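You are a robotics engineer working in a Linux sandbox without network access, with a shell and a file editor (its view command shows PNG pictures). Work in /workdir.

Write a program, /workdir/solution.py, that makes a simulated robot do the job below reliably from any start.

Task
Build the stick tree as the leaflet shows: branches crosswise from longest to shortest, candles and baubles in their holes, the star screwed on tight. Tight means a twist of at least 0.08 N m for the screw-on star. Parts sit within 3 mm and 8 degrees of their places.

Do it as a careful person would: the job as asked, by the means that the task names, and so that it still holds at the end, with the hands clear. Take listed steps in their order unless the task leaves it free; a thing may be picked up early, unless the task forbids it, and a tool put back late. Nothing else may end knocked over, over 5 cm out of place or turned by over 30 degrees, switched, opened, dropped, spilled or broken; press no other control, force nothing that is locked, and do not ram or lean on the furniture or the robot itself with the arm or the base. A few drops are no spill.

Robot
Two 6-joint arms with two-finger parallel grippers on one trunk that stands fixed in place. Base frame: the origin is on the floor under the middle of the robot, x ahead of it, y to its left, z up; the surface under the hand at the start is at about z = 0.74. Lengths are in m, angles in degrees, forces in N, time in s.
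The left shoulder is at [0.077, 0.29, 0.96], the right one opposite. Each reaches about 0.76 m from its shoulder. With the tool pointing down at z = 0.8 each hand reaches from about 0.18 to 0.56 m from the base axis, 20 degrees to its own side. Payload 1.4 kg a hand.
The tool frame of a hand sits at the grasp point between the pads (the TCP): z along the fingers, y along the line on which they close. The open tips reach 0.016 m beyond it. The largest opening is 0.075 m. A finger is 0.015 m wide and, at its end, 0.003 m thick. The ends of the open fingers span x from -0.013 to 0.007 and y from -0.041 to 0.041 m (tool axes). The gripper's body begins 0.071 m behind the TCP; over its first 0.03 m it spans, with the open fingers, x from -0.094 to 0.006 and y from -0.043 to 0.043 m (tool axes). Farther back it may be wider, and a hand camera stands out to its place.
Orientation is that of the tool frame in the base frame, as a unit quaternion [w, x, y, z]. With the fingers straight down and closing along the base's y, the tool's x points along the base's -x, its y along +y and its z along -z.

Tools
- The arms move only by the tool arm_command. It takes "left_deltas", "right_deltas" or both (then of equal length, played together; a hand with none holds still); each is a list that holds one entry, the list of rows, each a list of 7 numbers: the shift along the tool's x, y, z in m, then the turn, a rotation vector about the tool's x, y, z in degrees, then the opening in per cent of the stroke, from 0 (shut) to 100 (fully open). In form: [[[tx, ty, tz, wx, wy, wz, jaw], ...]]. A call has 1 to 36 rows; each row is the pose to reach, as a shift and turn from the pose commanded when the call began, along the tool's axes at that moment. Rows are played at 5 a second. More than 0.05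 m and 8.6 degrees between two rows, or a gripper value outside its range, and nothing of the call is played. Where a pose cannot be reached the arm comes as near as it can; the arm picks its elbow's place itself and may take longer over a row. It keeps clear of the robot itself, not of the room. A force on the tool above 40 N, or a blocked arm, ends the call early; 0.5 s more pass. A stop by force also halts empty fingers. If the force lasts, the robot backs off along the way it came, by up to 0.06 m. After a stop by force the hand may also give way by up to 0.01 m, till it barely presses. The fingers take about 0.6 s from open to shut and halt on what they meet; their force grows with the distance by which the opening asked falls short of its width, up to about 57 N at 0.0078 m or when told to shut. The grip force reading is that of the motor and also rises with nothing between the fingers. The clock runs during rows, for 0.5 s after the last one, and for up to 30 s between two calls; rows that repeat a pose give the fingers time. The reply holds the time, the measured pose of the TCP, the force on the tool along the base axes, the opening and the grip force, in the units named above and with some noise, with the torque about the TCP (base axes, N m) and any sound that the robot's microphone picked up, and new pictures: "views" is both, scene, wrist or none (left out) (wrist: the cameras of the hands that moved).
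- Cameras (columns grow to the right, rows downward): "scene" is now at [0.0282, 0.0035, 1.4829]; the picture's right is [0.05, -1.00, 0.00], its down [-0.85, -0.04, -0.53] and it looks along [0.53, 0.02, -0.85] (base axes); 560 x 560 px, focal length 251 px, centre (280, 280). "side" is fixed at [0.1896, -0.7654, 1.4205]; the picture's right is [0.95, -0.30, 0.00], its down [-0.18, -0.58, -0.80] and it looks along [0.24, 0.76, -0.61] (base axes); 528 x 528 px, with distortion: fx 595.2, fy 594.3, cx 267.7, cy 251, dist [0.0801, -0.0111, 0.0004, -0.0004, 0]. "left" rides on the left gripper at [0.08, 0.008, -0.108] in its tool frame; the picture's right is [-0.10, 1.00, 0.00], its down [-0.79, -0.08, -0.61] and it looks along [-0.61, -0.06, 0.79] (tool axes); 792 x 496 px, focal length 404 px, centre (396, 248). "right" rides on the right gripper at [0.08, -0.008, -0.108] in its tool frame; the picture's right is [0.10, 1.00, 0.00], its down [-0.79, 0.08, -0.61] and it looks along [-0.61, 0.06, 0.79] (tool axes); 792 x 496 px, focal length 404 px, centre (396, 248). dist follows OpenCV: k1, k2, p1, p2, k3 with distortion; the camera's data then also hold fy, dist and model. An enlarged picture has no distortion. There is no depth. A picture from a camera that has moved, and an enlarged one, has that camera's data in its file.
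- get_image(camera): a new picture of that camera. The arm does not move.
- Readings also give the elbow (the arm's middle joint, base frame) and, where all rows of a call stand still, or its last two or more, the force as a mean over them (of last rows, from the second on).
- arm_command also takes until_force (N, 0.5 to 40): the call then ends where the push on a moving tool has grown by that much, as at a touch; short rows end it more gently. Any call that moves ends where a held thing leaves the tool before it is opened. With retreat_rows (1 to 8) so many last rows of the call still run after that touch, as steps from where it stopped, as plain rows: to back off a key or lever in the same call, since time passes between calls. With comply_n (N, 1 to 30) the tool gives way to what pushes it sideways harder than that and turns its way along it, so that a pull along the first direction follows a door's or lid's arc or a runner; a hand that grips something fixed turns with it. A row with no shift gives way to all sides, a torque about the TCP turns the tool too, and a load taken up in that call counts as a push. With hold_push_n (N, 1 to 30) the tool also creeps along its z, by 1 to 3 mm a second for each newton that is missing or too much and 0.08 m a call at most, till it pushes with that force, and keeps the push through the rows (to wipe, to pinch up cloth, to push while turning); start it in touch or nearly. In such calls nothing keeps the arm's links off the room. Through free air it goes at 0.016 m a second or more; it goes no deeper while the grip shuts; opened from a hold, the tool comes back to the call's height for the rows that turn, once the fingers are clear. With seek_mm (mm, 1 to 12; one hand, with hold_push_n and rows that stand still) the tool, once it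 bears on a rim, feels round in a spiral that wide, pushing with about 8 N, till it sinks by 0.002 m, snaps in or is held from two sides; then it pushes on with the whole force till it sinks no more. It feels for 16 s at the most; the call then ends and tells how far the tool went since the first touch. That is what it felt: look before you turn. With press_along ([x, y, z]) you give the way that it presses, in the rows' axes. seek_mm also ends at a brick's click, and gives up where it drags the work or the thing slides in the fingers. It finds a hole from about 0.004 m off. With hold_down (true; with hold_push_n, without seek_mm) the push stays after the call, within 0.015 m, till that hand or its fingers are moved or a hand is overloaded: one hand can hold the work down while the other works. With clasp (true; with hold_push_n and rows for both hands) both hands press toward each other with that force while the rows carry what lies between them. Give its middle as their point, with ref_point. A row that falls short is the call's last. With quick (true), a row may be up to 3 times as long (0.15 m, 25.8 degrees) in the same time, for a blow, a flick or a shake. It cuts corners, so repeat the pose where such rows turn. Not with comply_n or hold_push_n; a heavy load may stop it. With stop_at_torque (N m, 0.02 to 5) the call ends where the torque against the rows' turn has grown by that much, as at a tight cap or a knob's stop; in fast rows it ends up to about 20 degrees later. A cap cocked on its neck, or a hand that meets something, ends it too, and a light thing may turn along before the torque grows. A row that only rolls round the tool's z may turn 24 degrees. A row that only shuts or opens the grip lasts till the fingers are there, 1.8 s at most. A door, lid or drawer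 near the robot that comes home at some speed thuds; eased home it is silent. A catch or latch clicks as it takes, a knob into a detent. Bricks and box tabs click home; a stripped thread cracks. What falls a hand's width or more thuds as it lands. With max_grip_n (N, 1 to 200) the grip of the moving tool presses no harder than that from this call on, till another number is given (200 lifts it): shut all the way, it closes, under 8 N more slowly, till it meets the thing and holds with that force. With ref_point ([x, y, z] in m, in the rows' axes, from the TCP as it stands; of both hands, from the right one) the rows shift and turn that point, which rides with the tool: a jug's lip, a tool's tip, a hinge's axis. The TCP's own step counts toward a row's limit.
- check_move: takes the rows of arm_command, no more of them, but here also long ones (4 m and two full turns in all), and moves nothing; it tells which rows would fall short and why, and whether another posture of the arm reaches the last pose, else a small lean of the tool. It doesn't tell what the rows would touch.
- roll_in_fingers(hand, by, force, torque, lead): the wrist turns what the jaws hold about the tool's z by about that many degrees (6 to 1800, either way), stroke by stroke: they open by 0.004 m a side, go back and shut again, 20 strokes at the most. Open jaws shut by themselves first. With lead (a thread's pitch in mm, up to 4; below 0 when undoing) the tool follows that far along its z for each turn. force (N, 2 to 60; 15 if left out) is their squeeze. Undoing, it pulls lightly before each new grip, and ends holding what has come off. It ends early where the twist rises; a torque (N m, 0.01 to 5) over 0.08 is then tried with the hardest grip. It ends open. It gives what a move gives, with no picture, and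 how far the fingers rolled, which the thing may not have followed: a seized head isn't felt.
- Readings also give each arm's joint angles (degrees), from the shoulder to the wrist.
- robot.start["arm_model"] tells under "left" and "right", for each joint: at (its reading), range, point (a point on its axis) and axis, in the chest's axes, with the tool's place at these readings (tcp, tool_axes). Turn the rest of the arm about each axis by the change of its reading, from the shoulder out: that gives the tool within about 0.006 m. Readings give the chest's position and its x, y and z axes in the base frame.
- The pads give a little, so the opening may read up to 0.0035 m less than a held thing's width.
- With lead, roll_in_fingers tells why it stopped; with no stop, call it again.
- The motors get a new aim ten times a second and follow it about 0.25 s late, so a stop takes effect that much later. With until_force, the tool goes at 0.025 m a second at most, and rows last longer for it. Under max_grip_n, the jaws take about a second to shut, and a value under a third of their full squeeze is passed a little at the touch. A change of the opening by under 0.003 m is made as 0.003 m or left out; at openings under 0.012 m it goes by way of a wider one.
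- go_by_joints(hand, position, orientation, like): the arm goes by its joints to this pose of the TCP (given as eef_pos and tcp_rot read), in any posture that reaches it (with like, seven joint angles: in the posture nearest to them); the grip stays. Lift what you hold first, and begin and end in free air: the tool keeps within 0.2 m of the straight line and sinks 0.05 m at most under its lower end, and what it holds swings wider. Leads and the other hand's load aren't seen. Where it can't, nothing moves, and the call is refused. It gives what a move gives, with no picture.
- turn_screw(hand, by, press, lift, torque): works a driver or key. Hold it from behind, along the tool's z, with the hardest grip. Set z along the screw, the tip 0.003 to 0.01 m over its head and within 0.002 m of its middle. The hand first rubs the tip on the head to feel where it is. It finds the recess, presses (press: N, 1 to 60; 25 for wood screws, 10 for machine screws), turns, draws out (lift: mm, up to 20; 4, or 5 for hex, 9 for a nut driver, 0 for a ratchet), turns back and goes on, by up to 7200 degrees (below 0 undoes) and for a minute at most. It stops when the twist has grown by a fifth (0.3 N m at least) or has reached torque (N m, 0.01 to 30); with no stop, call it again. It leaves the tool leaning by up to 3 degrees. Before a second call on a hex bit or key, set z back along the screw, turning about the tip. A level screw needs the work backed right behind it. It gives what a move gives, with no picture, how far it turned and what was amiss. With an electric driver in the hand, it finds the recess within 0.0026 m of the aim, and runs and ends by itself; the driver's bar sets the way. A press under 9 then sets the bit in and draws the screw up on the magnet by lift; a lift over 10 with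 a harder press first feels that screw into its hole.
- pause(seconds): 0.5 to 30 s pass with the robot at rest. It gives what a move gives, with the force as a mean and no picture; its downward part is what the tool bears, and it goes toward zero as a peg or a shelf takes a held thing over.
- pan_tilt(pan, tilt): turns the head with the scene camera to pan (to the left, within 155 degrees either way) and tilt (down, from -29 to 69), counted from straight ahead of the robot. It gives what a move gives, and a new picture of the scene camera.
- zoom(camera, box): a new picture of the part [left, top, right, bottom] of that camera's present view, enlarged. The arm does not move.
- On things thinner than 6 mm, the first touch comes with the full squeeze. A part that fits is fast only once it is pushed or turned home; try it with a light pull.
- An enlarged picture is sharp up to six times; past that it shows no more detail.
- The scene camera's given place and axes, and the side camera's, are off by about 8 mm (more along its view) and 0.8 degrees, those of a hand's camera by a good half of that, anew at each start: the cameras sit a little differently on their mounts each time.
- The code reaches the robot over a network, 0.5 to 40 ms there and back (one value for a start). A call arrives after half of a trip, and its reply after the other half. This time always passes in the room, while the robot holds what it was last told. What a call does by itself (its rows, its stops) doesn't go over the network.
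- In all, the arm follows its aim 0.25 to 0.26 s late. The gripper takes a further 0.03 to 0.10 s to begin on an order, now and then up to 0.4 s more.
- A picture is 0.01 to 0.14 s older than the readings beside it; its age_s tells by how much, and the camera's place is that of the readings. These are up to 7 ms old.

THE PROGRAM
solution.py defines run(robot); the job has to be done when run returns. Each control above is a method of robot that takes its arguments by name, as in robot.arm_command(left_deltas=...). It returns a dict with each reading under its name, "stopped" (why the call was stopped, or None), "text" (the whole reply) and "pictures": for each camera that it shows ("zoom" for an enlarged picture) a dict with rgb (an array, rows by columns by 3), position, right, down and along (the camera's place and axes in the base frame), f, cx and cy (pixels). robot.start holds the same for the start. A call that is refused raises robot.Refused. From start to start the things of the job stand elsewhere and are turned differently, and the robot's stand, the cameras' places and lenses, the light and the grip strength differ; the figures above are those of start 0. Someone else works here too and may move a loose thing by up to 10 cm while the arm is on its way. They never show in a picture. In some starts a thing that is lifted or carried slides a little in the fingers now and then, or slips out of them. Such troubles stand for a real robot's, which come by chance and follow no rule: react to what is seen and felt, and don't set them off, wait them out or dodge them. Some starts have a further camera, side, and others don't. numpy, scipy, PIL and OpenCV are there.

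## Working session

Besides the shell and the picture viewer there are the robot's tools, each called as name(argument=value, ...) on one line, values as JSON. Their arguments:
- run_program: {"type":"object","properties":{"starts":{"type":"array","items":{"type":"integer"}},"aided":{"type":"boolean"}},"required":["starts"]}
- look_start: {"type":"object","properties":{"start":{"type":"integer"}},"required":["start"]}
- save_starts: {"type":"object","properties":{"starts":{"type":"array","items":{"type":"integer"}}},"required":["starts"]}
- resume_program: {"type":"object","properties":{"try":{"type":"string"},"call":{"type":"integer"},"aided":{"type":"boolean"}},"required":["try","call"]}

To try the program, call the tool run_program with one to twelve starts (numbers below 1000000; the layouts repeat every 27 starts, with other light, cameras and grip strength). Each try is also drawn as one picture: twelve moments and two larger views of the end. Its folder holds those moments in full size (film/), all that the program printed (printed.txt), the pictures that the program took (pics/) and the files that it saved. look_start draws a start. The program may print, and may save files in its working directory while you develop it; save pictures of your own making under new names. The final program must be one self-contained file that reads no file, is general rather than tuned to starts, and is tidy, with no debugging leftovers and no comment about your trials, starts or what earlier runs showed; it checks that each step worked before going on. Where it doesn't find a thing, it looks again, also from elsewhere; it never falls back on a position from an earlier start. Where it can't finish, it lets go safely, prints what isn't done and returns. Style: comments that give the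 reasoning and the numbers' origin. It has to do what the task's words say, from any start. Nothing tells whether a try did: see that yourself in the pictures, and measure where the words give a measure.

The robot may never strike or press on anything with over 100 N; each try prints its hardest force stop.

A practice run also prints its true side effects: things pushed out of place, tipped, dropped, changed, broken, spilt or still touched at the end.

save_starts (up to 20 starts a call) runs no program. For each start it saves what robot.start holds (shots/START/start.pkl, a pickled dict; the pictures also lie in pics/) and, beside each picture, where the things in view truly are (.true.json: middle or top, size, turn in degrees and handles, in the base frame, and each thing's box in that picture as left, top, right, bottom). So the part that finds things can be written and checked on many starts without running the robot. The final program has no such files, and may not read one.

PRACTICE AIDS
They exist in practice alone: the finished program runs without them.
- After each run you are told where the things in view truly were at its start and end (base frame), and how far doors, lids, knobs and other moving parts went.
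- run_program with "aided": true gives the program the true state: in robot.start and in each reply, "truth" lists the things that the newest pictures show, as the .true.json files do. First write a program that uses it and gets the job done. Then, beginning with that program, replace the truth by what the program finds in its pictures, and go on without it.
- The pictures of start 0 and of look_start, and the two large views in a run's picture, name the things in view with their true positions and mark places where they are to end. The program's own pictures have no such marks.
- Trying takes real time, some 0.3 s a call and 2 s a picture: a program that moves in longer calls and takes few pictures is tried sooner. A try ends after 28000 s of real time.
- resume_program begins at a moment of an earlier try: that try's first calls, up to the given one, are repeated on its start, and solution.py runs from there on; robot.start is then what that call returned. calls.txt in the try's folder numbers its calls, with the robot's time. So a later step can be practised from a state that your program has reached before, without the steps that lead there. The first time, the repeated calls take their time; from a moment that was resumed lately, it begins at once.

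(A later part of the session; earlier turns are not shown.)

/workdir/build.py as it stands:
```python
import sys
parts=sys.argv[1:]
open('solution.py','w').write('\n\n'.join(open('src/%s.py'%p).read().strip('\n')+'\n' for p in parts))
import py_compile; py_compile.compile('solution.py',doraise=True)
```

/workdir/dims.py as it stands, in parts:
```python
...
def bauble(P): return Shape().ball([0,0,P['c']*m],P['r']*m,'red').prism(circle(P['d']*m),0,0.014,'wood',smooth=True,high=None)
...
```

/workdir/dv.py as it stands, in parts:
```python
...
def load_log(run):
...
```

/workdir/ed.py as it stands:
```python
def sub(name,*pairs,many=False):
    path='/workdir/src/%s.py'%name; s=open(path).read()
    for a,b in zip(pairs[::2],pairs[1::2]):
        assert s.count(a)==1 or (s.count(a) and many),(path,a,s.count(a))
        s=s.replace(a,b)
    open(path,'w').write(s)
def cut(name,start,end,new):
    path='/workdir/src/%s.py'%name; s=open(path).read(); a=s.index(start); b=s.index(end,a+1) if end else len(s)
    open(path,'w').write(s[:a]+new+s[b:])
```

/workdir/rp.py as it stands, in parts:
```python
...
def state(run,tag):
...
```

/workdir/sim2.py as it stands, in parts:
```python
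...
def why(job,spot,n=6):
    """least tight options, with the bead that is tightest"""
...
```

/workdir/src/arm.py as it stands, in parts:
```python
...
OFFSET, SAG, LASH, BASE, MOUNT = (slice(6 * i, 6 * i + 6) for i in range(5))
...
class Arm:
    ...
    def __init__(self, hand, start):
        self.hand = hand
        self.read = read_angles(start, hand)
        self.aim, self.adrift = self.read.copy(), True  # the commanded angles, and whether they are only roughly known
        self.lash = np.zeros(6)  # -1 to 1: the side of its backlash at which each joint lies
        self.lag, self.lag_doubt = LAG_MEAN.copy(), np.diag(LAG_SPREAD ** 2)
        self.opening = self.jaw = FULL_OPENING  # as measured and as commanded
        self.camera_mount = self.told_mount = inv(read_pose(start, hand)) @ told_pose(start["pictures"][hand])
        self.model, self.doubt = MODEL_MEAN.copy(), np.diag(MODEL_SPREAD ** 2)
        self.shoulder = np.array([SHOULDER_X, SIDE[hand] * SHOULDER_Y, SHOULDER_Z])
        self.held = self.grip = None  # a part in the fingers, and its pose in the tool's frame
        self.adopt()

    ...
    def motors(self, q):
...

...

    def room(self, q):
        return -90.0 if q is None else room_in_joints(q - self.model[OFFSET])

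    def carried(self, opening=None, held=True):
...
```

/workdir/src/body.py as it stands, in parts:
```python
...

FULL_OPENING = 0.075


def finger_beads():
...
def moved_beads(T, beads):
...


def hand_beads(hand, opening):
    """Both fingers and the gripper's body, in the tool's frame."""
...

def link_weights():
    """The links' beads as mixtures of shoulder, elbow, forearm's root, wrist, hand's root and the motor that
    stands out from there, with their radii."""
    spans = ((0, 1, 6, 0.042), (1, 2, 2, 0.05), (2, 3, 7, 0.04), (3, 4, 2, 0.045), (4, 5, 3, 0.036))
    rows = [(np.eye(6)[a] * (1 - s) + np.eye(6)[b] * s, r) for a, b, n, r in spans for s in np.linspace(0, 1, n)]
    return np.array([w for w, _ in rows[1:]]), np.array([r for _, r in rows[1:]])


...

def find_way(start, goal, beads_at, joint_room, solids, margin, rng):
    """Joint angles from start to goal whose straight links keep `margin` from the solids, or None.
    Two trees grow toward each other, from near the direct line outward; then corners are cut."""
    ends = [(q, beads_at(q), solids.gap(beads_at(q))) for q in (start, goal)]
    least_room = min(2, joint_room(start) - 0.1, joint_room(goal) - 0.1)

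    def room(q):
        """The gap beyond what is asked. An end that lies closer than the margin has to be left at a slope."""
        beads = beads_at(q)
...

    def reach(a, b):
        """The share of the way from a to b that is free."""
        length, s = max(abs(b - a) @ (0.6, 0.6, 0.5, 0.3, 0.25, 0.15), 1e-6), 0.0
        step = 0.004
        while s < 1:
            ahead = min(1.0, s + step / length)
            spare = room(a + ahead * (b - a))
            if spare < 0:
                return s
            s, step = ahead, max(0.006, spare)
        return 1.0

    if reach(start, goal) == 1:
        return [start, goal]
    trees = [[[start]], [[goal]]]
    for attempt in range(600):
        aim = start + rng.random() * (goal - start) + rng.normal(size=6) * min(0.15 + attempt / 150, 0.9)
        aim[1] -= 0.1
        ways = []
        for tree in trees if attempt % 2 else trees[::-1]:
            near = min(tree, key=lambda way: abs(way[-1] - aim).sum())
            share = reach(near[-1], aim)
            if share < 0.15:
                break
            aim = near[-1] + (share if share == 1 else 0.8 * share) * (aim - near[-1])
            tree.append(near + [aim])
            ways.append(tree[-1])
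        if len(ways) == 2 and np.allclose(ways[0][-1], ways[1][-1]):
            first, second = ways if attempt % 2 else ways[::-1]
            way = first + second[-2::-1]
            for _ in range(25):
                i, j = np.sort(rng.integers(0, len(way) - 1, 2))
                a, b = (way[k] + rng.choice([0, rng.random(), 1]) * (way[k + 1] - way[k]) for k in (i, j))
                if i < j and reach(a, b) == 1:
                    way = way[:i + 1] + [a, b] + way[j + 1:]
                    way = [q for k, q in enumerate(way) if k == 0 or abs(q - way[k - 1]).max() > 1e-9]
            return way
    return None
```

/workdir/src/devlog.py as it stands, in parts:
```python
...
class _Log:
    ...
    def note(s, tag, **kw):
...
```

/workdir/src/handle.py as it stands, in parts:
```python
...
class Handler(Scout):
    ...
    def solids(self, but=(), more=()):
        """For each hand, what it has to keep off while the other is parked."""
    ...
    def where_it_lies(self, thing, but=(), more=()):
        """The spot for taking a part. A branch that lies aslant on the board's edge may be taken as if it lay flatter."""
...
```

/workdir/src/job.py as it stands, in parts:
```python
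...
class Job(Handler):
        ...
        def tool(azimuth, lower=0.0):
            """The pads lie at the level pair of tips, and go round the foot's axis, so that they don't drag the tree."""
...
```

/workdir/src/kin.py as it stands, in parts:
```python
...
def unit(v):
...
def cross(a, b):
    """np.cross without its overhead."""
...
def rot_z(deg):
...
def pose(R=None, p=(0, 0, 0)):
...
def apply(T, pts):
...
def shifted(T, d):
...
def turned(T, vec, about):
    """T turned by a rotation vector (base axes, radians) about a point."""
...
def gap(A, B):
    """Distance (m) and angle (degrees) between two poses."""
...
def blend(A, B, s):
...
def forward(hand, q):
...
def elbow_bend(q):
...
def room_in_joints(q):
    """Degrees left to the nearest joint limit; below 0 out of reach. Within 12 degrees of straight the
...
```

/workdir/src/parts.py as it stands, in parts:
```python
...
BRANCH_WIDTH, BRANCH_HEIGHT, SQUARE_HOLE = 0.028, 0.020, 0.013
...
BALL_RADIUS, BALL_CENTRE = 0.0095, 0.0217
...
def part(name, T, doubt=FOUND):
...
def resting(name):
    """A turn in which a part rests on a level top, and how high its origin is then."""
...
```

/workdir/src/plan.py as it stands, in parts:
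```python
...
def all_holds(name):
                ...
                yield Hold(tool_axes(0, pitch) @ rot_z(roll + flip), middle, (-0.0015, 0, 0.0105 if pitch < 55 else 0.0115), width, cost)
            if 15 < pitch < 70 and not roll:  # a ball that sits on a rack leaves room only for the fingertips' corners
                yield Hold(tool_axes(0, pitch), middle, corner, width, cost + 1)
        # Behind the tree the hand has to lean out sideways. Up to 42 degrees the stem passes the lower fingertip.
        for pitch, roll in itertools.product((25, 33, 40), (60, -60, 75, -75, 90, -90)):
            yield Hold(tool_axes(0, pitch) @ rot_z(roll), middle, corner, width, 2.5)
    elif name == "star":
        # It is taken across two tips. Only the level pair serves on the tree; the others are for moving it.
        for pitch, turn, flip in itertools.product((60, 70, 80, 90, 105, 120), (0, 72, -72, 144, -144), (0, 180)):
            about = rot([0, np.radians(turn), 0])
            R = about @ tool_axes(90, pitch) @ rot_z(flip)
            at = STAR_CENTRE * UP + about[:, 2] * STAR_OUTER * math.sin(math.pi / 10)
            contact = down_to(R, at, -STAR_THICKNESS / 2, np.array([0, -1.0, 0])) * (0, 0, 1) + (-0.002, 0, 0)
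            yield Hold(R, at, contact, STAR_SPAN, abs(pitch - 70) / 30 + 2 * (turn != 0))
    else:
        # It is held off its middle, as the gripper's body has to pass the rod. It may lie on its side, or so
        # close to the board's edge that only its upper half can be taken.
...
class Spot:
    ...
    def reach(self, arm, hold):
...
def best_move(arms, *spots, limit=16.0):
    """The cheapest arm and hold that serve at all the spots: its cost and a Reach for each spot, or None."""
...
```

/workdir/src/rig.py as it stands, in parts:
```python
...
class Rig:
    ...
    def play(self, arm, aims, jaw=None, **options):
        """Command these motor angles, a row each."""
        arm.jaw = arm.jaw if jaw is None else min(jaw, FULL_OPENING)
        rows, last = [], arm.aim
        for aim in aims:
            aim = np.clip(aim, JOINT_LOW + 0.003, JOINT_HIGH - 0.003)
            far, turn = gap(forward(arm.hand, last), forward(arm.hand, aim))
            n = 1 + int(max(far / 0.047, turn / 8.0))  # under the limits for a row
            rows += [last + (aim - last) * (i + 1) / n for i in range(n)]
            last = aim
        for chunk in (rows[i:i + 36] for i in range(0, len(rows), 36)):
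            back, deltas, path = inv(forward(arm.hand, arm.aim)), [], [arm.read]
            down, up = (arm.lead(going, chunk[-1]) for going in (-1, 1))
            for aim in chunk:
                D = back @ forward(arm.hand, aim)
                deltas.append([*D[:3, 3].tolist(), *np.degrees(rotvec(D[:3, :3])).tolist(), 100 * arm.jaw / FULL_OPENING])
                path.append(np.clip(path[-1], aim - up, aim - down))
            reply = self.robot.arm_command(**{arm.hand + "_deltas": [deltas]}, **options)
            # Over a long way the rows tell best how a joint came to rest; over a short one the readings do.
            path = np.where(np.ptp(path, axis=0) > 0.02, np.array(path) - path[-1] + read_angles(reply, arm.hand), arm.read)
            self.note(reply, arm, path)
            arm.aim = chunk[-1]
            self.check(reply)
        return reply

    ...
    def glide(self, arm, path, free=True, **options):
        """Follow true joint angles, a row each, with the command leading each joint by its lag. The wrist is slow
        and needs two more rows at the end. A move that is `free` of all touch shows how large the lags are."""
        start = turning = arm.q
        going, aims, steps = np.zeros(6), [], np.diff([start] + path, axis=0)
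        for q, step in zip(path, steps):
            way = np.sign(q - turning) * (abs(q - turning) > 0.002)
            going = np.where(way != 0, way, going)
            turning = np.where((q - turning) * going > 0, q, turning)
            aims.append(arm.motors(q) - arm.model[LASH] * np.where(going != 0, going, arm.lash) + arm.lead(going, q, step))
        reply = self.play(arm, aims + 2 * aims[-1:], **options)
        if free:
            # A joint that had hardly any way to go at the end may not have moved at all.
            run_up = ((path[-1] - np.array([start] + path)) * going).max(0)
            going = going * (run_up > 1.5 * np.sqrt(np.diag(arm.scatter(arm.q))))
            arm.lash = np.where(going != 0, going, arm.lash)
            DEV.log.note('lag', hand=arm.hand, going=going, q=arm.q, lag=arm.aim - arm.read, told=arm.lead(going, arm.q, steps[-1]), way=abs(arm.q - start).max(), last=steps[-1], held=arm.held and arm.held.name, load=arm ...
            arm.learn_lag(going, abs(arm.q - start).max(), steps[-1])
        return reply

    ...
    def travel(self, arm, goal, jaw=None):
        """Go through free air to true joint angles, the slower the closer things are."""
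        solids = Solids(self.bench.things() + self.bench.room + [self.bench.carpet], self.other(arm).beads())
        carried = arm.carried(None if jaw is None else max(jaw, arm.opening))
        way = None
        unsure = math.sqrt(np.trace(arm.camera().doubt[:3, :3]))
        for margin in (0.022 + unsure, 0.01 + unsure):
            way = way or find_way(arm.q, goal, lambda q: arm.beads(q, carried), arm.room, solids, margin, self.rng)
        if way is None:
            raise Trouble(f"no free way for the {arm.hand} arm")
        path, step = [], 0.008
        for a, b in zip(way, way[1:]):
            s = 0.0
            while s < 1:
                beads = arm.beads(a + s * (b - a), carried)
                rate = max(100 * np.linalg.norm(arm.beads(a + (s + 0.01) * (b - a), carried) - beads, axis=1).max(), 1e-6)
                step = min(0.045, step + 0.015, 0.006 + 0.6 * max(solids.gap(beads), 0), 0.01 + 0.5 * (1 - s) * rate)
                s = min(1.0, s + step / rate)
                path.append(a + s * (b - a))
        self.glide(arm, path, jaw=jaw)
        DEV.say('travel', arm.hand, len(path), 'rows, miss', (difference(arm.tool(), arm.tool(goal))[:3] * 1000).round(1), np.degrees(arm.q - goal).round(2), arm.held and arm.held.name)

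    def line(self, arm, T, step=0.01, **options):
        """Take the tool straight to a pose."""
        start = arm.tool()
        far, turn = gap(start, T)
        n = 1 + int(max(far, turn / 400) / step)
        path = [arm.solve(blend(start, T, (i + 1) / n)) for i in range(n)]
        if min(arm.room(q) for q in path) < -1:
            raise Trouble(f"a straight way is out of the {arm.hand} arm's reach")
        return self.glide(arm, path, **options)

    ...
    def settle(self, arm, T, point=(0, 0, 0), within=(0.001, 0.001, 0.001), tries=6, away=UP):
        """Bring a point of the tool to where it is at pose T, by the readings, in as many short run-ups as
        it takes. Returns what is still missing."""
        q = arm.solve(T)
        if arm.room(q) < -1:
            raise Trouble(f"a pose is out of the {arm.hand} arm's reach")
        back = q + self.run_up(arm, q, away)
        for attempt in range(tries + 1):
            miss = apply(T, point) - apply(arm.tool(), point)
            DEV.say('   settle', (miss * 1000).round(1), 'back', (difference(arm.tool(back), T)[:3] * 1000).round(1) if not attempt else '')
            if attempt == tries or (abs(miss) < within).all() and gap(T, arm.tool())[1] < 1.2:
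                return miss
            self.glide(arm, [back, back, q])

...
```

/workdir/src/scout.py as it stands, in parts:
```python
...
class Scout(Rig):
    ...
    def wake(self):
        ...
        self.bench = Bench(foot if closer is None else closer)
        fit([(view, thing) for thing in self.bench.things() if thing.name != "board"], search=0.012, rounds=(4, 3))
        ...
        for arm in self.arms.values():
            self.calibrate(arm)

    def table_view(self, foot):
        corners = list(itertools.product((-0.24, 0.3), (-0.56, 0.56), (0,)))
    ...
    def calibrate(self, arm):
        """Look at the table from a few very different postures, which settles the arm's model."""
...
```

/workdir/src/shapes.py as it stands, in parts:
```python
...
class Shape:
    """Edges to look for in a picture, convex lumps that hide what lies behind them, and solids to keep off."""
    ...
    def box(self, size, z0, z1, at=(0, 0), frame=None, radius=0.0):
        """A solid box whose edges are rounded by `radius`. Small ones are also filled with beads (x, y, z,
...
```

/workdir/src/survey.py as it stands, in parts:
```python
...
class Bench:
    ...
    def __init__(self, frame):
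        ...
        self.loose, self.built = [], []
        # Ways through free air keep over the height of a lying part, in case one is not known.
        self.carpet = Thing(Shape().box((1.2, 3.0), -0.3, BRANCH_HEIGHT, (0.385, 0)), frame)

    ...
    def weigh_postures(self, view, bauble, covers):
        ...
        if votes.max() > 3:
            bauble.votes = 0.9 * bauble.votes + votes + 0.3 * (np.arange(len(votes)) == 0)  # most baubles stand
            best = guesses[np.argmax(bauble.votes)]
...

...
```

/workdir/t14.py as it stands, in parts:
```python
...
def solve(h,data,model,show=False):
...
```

```bash
cd /workdir && export OMP_NUM_THREADS=1 && cat > t64.py <<'E'
from rp import *
np.set_printoptions(precision=2)
run,lo,hi=sys.argv[1],int(sys.argv[2]),int(sys.argv[3])
for e in load_log(run):
    if e[1]=='note' and e[2]['tag']=='lag' and lo<=e[0]<=hi:
        d=e[2]; print(e[0],d['hand'][0],np.degrees(d['q']).round(),d['going'].astype(int),np.degrees(d['told']),np.degrees(d['lag']-d['told']),'%.2f'%d['way'])
E
python t64.py 023_start18 368 414
```

```text
368 r [  -2.   -2.  -71. -109.    5.    6.] [-1 -1 -1 -1 -1 -1] [-0.32 -0.71 -0.68 -0.72 -0.71 -0.77] [-0.03  0.21  0.04 -0.67  0.22  0.25] 1.63
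370 r [  -1.    8.  -70. -120.    5.    6.] [ 1  1  1 -1  0  0] [ 0.33  0.72  1.07 -1.02 -0.03 -0.03] [-0.17  0.16 -0.13  0.06 -0.01  0.18] 0.19
372 r [  -1.   14.  -70. -125.    5.    6.] [ 0  1  1 -1 -1  0] [ 0.    0.86  0.97 -0.94 -0.51 -0.03] [ 0.19 -0.3   0.05  0.56  0.14 -0.03] 0.10
373 r [  -1.   15.  -69. -126.    5.    6.] [-1  1 -1 -1  1  1] [-0.28  0.8  -0.35 -0.81  0.55  0.57] [-0.21  0.3  -0.34 -0.8   0.33  0.06] 0.02
375 r [  -1.    4.  -68. -114.    5.    6.] [ 0 -1  1  1  0  0] [ 0.   -0.93  0.95  0.84 -0.01 -0.03] [-0.1  -0.12 -0.05 -0.09  0.07  0.08] 0.23
377 r [24. 50. 62. -7. 38. 59.] [1 1 1 1 1 1] [0.31 1.33 1.13 0.72 1.17 0.68] [-0.09 -0.52 -1.07 -0.51 -0.26 -0.18] 2.28
379 r [23. 47. 60. -8. 40. 59.] [-1 -1 -1  0  1  0] [-0.31 -1.73 -0.61 -0.07  0.99 -0.04] [ 0.14  0.38  0.87 -0.71 -0.06  0.03] 0.05
383 r [ 12.  32. -13. -39. -38. -98.] [ 1 -1 -1 -1 -1 -1] [ 0.24 -1.39 -0.64 -0.55 -1.16 -0.76] [ 0.17  0.29  0.37  0.29  0.16 -0.1 ] 2.74
385 r [ 12.  39. -15. -47. -38. -99.] [ 0  1 -1 -1  1 -1] [ 0.    1.05 -0.39 -0.51  0.65 -0.61] [ 0.2  -0.12 -0.4  -0.32  0.14  0.18] 0.14
388 r [  14.   35.  -11.  -39.  -38. -101.] [ 1 -1  1  1  1 -1] [ 0.33 -1.3   1.05  0.63  0.81 -0.61] [ 0.05 -0.53 -0.66 -0.36  0.02  0.13] 0.18
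390 r [-25.  -1.  -9. -10.  -0.  25.] [-1 -1  1  1  1  1] [-0.3  -0.96  0.87  0.45  0.58  0.59] [ 0.23  0.21 -1.27  0.32 -0.23 -0.14] 2.21
394 r [  16.   37.  -11.  -37.  -41. -105.] [ 1  1 -1 -1 -1 -1] [ 0.32  1.13 -0.49 -0.62 -0.99 -0.76] [-0.06 -0.25  0.93 -0.06 -0.2   0.08] 2.27
396 r [  14.   39.  -13.  -44.  -41. -102.] [-1  1 -1 -1 -1  1] [-0.3   0.84  0.03 -0.83 -1.06  0.58] [ 0.07  0.43 -0.44  0.41  0.09 -0.31] 0.12
398 r [  14.   39.  -13.  -45.  -42. -101.] [-1  1 -1 -1 -1  1] [-0.35  1.07 -0.33 -0.59 -1.    0.56] [-0.47  1.44 -0.98 -1.4   0.74 -0.34] 0.03
399 r [  14.   39.  -13.  -45.  -42. -101.] [-1 -1 -1 -1  1  1] [-0.35 -1.36 -0.36 -0.6   0.8   0.58] [-0.75  1.91 -1.3  -2.58  0.79  0.  ] 0.00
400 r [  14.   39.  -13.  -45.  -42. -101.] [-1 -1 -1 -1  1  1] [-0.35 -1.36 -0.36 -0.6   0.8   0.58] [-0.73  1.9  -1.29 -2.55  0.82  0.05] 0.00
401 r [  14.   39.  -13.  -45.  -43. -101.] [-1 -1 -1 -1  1  1] [-0.35 -1.36 -0.37 -0.6   0.8   0.58] [-0.73  1.89 -1.29 -2.57  0.9   0.1 ] 0.00
402 r [  14.   39.  -13.  -45.  -43. -101.] [-1 -1 -1 -1  1  1] [-0.35 -1.35 -0.37 -0.6   0.8   0.58] [-0.71  1.95 -1.18 -2.3   0.9  -0.31] 0.01
403 r [  14.   39.  -13.  -45.  -43. -101.] [-1 -1 -1 -1  1  1] [-0.35 -1.35 -0.38 -0.6   0.8   0.58] [-0.64  1.94 -1.17 -2.27  0.88 -0.38] 0.00
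404 r [  14.   39.  -13.  -45.  -43. -101.] [-1 -1 -1 -1  1  1] [-0.34 -1.35 -0.38 -0.59  0.8   0.58] [-0.62  1.94 -1.16 -2.25  0.88 -0.29] 0.00
406 r [-25.  -0. -10. -10.  -1.  25.] [-1 -1 -1  1  1  1] [-0.34 -0.92 -0.38  0.52  0.58  0.71] [-0.07  0.06 -0.33  0.14  0.27  0.05] 2.26
410 r [-11.  38.  -6. -31.  40. 111.] [ 1  1  1 -1  1  1] [ 0.32  1.11  0.99 -0.62  1.02  0.59] [-0.19 -0.02 -0.25  0.13 -0.15  0.2 ] 1.50
412 r [-10.  41.  -8. -35.  40. 110.] [ 1  1 -1 -1  1 -1] [ 0.27  1.15 -0.52 -0.6   0.87 -0.63] [-0.06 -0.04  0.23  0.28  0.03  0.33] 0.08
414 r [ -9.  42. -10. -38.  40. 109.] [ 1  1 -1 -1  1 -1] [ 0.29  1.09 -0.45 -0.6   0.89 -0.54] [ 0.   -0.05 -0.11 -0.02  0.2   0.03] 0.05
```

```bash
cd /workdir && export OMP_NUM_THREADS=1 && cat src/head.py && python - <<'E'
from ed import *
sub('rig','run_up = ((path[-1] - np.array([start] + path)) * going).max(0)','run_up = ((path[-1] - np.array([start] + path)[-5:]) * going).max(0)',
'''        path = [arm.solve(blend(start, T, (i + 1) / n)) for i in range(n)]
        if min(arm.room(q) for q in path) < -1:''','''        path = [arm.solve_near(blend(start, T, (i + 1) / n)) for i in range(n)]
        if min(arm.room(q) for q in path) < -5:''',
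'''        q = arm.solve(T)
        if arm.room(q) < -1:''','''        q = arm.solve_near(T, point)
        if arm.room(q) < -5:''',
'''            if attempt == tries or (abs(miss) < within).all() and gap(T, arm.tool())[1] < 1.2:''',
'''            blocked = attempt > 0 and miss @ away < -0.008
            if attempt == tries or blocked or (abs(miss) < within).all() and gap(arm.tool(q), arm.tool())[1] < 1.2:''',
'''        for margin in (0.022 + unsure, 0.01 + unsure):
            way = way or find_way(arm.q, goal, lambda q: arm.beads(q, carried), arm.room, solids, margin, self.rng)''',
'''        for margin, tries in ((0.022, 120), (0.01, 300), (0.004, 600)):
            way = way or find_way(arm, carried, goal, solids, margin + unsure, tries, self.rng)''',
'''            self.note(reply, arm, path)
''','''            self.note(reply, arm, path)
            arm.body_margin += 0.003 * ("robot's body" in reply["text"])
''')
sub('arm','''    def room(self, q):
        return -90.0 if q is None else room_in_joints(q - self.model[OFFSET])
''','''    def solve_near(self, T, point=(0, 0, 0)):
        """At the end of the arm's reach the tool leans about one of its points; each degree gains up to 3 mm."""
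        axis = unit(cross(T[:3, 2], T[:3, 3] - self.shoulder))
        for lean in np.radians(np.arange(0, 4.1, 0.5)):
            q = self.solve(turned(T, lean * axis, apply(T, point)))
            if q is not None and elbow_bend(q) > 15:
                break
        return q

    def room(self, q):
        """Degrees left to the nearest joint limit, or millimetres to where the robot would stop for its own body."""
        if q is None:
            return -90.0
        room = room_in_joints(q - self.model[OFFSET])
        if room > -5 and forward(self.hand, q)[0, 3] < BODY_CORNER[0] + 0.22:
            beads = moved_beads(forward(self.hand, self.motors(q)), hand_beads(self.hand, 0.045))
            room = min(room, 1000 * (gap_to_body(beads) - self.body_margin))
        return room
''','''        self.held = self.grip = None''','''        self.body_margin = 0.010  # the robot asks for 5 mm, and the commands lead the arm
        self.held = self.grip = None''')
sub('body','''FULL_OPENING = 0.075
''','''FULL_OPENING = 0.075
BODY_CORNER = np.array([0.16, 0.431, 0.85])  # of the box that the robot keeps its commands out of, as check_move tells it
''','''def link_weights():''','''def gap_to_body(beads):
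    beyond = np.maximum(abs(beads[:, :3]) - BODY_CORNER, 0)
    return float((np.linalg.norm(beyond, axis=1) - beads[:, 3]).min())


def link_weights():''')
cut('body','def find_way(','    def reach(a, b):','''def find_way(arm, carried, goal, solids, margin, tries, rng):
    """Joint angles from the arm's own to the goal whose straight links keep `margin` from the solids, or None.
    Two trees grow toward each other, from near the direct line outward; then corners are cut."""
    start = arm.q
    ends = [(beads, solids.gap(beads)) for beads in (arm.beads(start, carried), arm.beads(goal, carried))]
    least_room = min(2, arm.room(start) - 0.5, arm.room(goal) - 0.5)

    def room(q):
        """The gap beyond what is asked. An end that lies closer than the margin has to be left at a slope."""
        beads = arm.beads(q, carried)
        need = min([margin] + [g - 0.003 + 0.2 * abs(beads - b).max() for b, g in ends])
        return solids.gap(beads) - need if arm.room(q) >= least_room else -1.0

''')
sub('body','''    if reach(start, goal) == 1:
        return [start, goal]
    trees = [[[start]], [[goal]]]
    for attempt in range(600):''','''    def escape(q):
        """Out of a tight place, as under a branch, the tool does best to go straight and mostly level."""
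        ways, gaps = [[q]], [solids.gap(arm.beads(q, carried))]
        for attempt in range(tries // 2):
            way = ways[rng.integers(len(ways)) if attempt % 2 else np.argmax(gaps)]
            aim = arm.solve(shifted(arm.tool(way[-1]), 0.04 * rng.normal(size=3) * (1, 1, 2 * rng.random() ** 2)))
            if max(gaps) < margin + 0.025 and aim is not None and reach(way[-1], aim) == 1:
                ways.append(way + [aim])
                gaps.append(solids.gap(arm.beads(aim, carried)))
        return ways[np.argmax(gaps)]

    if reach(start, goal) == 1:
        return [start, goal]
    trees = [[escape(start)], [escape(goal)]]
    for attempt in range(tries):''','for _ in range(25):','for _ in range(40):')
sub('survey','Shape().box((1.2, 3.0), -0.3, BRANCH_HEIGHT, (0.385, 0))','Shape().box((1.2, 3.0), -0.3, 0.014, (0.385, 0))',
'# Ways through free air keep over the height of a lying part, in case one is not known.','# With their margin, ways through free air keep over the height of a lying part, in case one is not known.',
'''            bauble.votes = 0.9 * bauble.votes + votes + 0.3 * (np.arange(len(votes)) == 0)  # most baubles stand''',
'''            bauble.votes = 0.9 * bauble.votes + votes + 3.0 * (np.arange(len(votes)) == 0)  # a shadow may pass for a stem''')
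sub('scout','''            self.calibrate(arm)
''','''            self.calibrate(arm)
        self.bench.room[1].T = pose(None, np.mean([arm.model[BASE][:3] for arm in self.arms.values()], axis=0))
''')
sub('plan','(60, 70, 80, 90, 105, 120), (0, 72','(40, 50, 60, 70, 80, 90, 105, 120, 135), (0, 72')
E
cat > t66.py <<'E'
from sim2 import *
job=state('023_start0','n1')
for a in job.arms.values(): a.body_margin=0.01; print(a.model[BASE])
for t in job.bench.loose:
    if t.name=='star':
        sp=job.where_it_lies(t); print(t.p,t.T[:3,2],best_move(job.arms.values(),sp)); why(job,sp)
job=state('023_start9','n1')
for a in job.arms.values(): a.body_margin=0.01; print(a.model[BASE])
job.bench.loose=[t for t in job.bench.loose if t.name!='bauble']
R=rot_z(16)@resting('bauble')[0]; t=part('bauble',pose(R,np.array([0.641,-0.383,0.7495])-BALL_CENTRE*R[:,2])); job.bench.loose.append(t)
sp=job.where_it_lies(t); print(t.p,best_move(job.arms.values(),sp)); why(job,sp)
E
python t66.py
```

```text
import copy
import itertools
import math
from collections import Counter
from functools import cached_property, lru_cache, partial

import cv2
import numpy as np
from scipy import ndimage, optimize
from scipy.spatial import ConvexHull
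from scipy.spatial.distance import cdist
from scipy.spatial.transform import Rotation

[ 0.0173 -0.0078 -0.002   0.0011 -0.0241 -0.    ]
[-0.0026 -0.0094  0.0026  0.0036 -0.0131 -0.    ]
[0.5996 0.022  0.7567] [-0.8569 -0.5147 -0.0285] None
   left az -41 p 20 ytilt  2 room 16 hc 2.0 rank 0 [ 14. -11.  39.] g/need 0.31 at0 gap 0.0006 [  3. -30.  14.] [ 0.541 -0.009  0.751] [-30.  68.  47. -40.  -3. -10.]
   right az  67 p 31 ytilt -1 room -0 hc 3.7 rank 0 [ 1. -9. 33.] g/need -0.38 at0 gap -0.0007 [ 3. 30. 14.] [0.545 0.022 0.75 ] [ 29.  77.  64. -39.  18.  34.]
   left az  31 p 32 ytilt  0 room 3 hc 0.3 rank 0 [-0. -9. 50.] g/need -0.41 at0 gap -0.0008 [  3. -30.  14.] [ 0.576 -0.027  0.75 ] [-36.  75.  60. -27.  28.  64.]
   right az  31 p 32 ytilt  0 room 30 hc 0.3 rank 0 [-0. -9. 50.] g/need -0.41 at0 gap -0.0008 [  3. -30.  14.] [ 0.576 -0.027  0.75 ] [ 31.  62.  33. -60.   0.  -1.]
   left az  -5 p 31 ytilt  1 room 30 hc 3.7 rank 0 [-1. -9. 33.] g/need -0.42 at0 gap -0.0008 [  3. -30.  14.] [ 0.574 -0.026  0.75 ] [-33.  62.  33. -55.  14.  24.]
   left az -77 p 29 ytilt  2 room 18 hc 3.7 rank 0 [-1. -9. 34.] g/need -0.65 at0 gap -0.0013 [  3. -30.  14.] [ 0.543 -0.008  0.75 ] [-27.  68.  46. -42. -22. -46.]
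[-0.0163  0.0048  0.0007  0.0024 -0.0226  0.    ]
[-0.0147  0.0061 -0.0065  0.0007 -0.0187  0.    ]
[ 0.6212 -0.3887  0.7428] (7.244413968919315, <rp.Reach object at 0x7f6cb8a74f50>)
   right az  -6 p 32 ytilt -4 room 25 hc 3.6 rank 0 [-11.   1.  18.] g/need 1.44 at0 gap 0.0021 [ 3. 12. 14.] [ 0.64  -0.371  0.744] [ -7.  66.  40. -56.  -3.   3.]
   right az -23 p 32 ytilt  6 room 26 hc 4.9 rank 0 [-11.   1.  19.] g/need 1.16 at0 gap 0.0017 [  3. -12.  14.] [ 0.634 -0.392  0.743] [ -9.  65.  39. -57.  -2. -15.]
   right az  34 p 28 ytilt -9 room 12 hc 3.6 rank 0 [-11.  -1.  18.] g/need 0.91 at0 gap 0.0013 [ 3. 12. 14.] [ 0.632 -0.376  0.743] [ -9.  72.  53. -43.  11.  43.]
   right az -28 p 41 ytilt -4 room 39 hc 4.9 rank 0 [-11.   1.  19.] g/need 0.58 at0 gap 0.0034 [  83.   -8. -115.] [ 0.509 -0.319  0.791] [ -4.  60.  26. -71. -18. -16.]
   right az  11 p 32 ytilt-14 room 26 hc 2.2 rank 0 [-11.   0.  18.] g/need 0.20 at0 gap 0.0003 [ 3. 12. 14.] [ 0.636 -0.373  0.742] [ -6.  65.  39. -57.  -4.  22.]
   right az  53 p 28 ytilt-18 room 23 hc 4.9 rank 0 [-11.  -1.  19.] g/need 0.02 at0 gap 0.0000 [ 3. 12. 14.] [ 0.631 -0.38   0.742] [ -8.  67.  42. -49.  11.  62.]
```

```bash
cd /workdir && ls && wc -l src/*.py && cat b.sh
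```

```text
__pycache__
b.sh
build.py
dims.py
dv.py
e1.py
e2.py
e3.py
ed.py
kin0.py
lay.py
lk.py
mont.py
mv.py
pics
rp.py
runs
shots
sim.py
sim2.py
solution.py
src
src_bak7
start0
t1.py
t10.py
t11.py
t12.py
t13.py
t14.py
t15.py
t16.py
t17.py
t18.py
t19.py
t2.py
t20.py
t21.py
t22.py
t23.py
t24.py
t25.py
t26.py
t27.py
t28.py
t3.py
t30.py
t31.py
t32.py
t33.py
t34.py
t4.py
t40.py
t41.py
t42.py
t43.py
t5.py
t50.py
t51.py
t52.py
t6.py
t60.py
t61.py
t62.py
t63.py
t64.py
t65.py
t66.py
t7.py
t8.py
t9.py
t_kin.py
tm.py
tmp
tr.py
   198 src/arm.py
   165 src/body.py
    55 src/devlog.py
    14 src/eye.py
   261 src/fit.py
   264 src/handle.py
    13 src/head.py
   358 src/job.py
   157 src/kin.py
   150 src/parts.py
   170 src/plan.py
   253 src/rig.py
   135 src/scout.py
   176 src/shapes.py
   252 src/survey.py
    22 src/x1.py
    38 src/x2.py
    65 src/x3.py
    13 src/x4.py
    25 src/x5.py
     9 src/x6.py
    38 src/x7.py
    29 src/x8.py
    48 src/x9.py
    27 src/x_base.py
    13 src/xa.py
    23 src/xb.py
  2971 total
python build.py head kin shapes fit parts body survey eye arm rig plan scout handle job devlog "$@"
```

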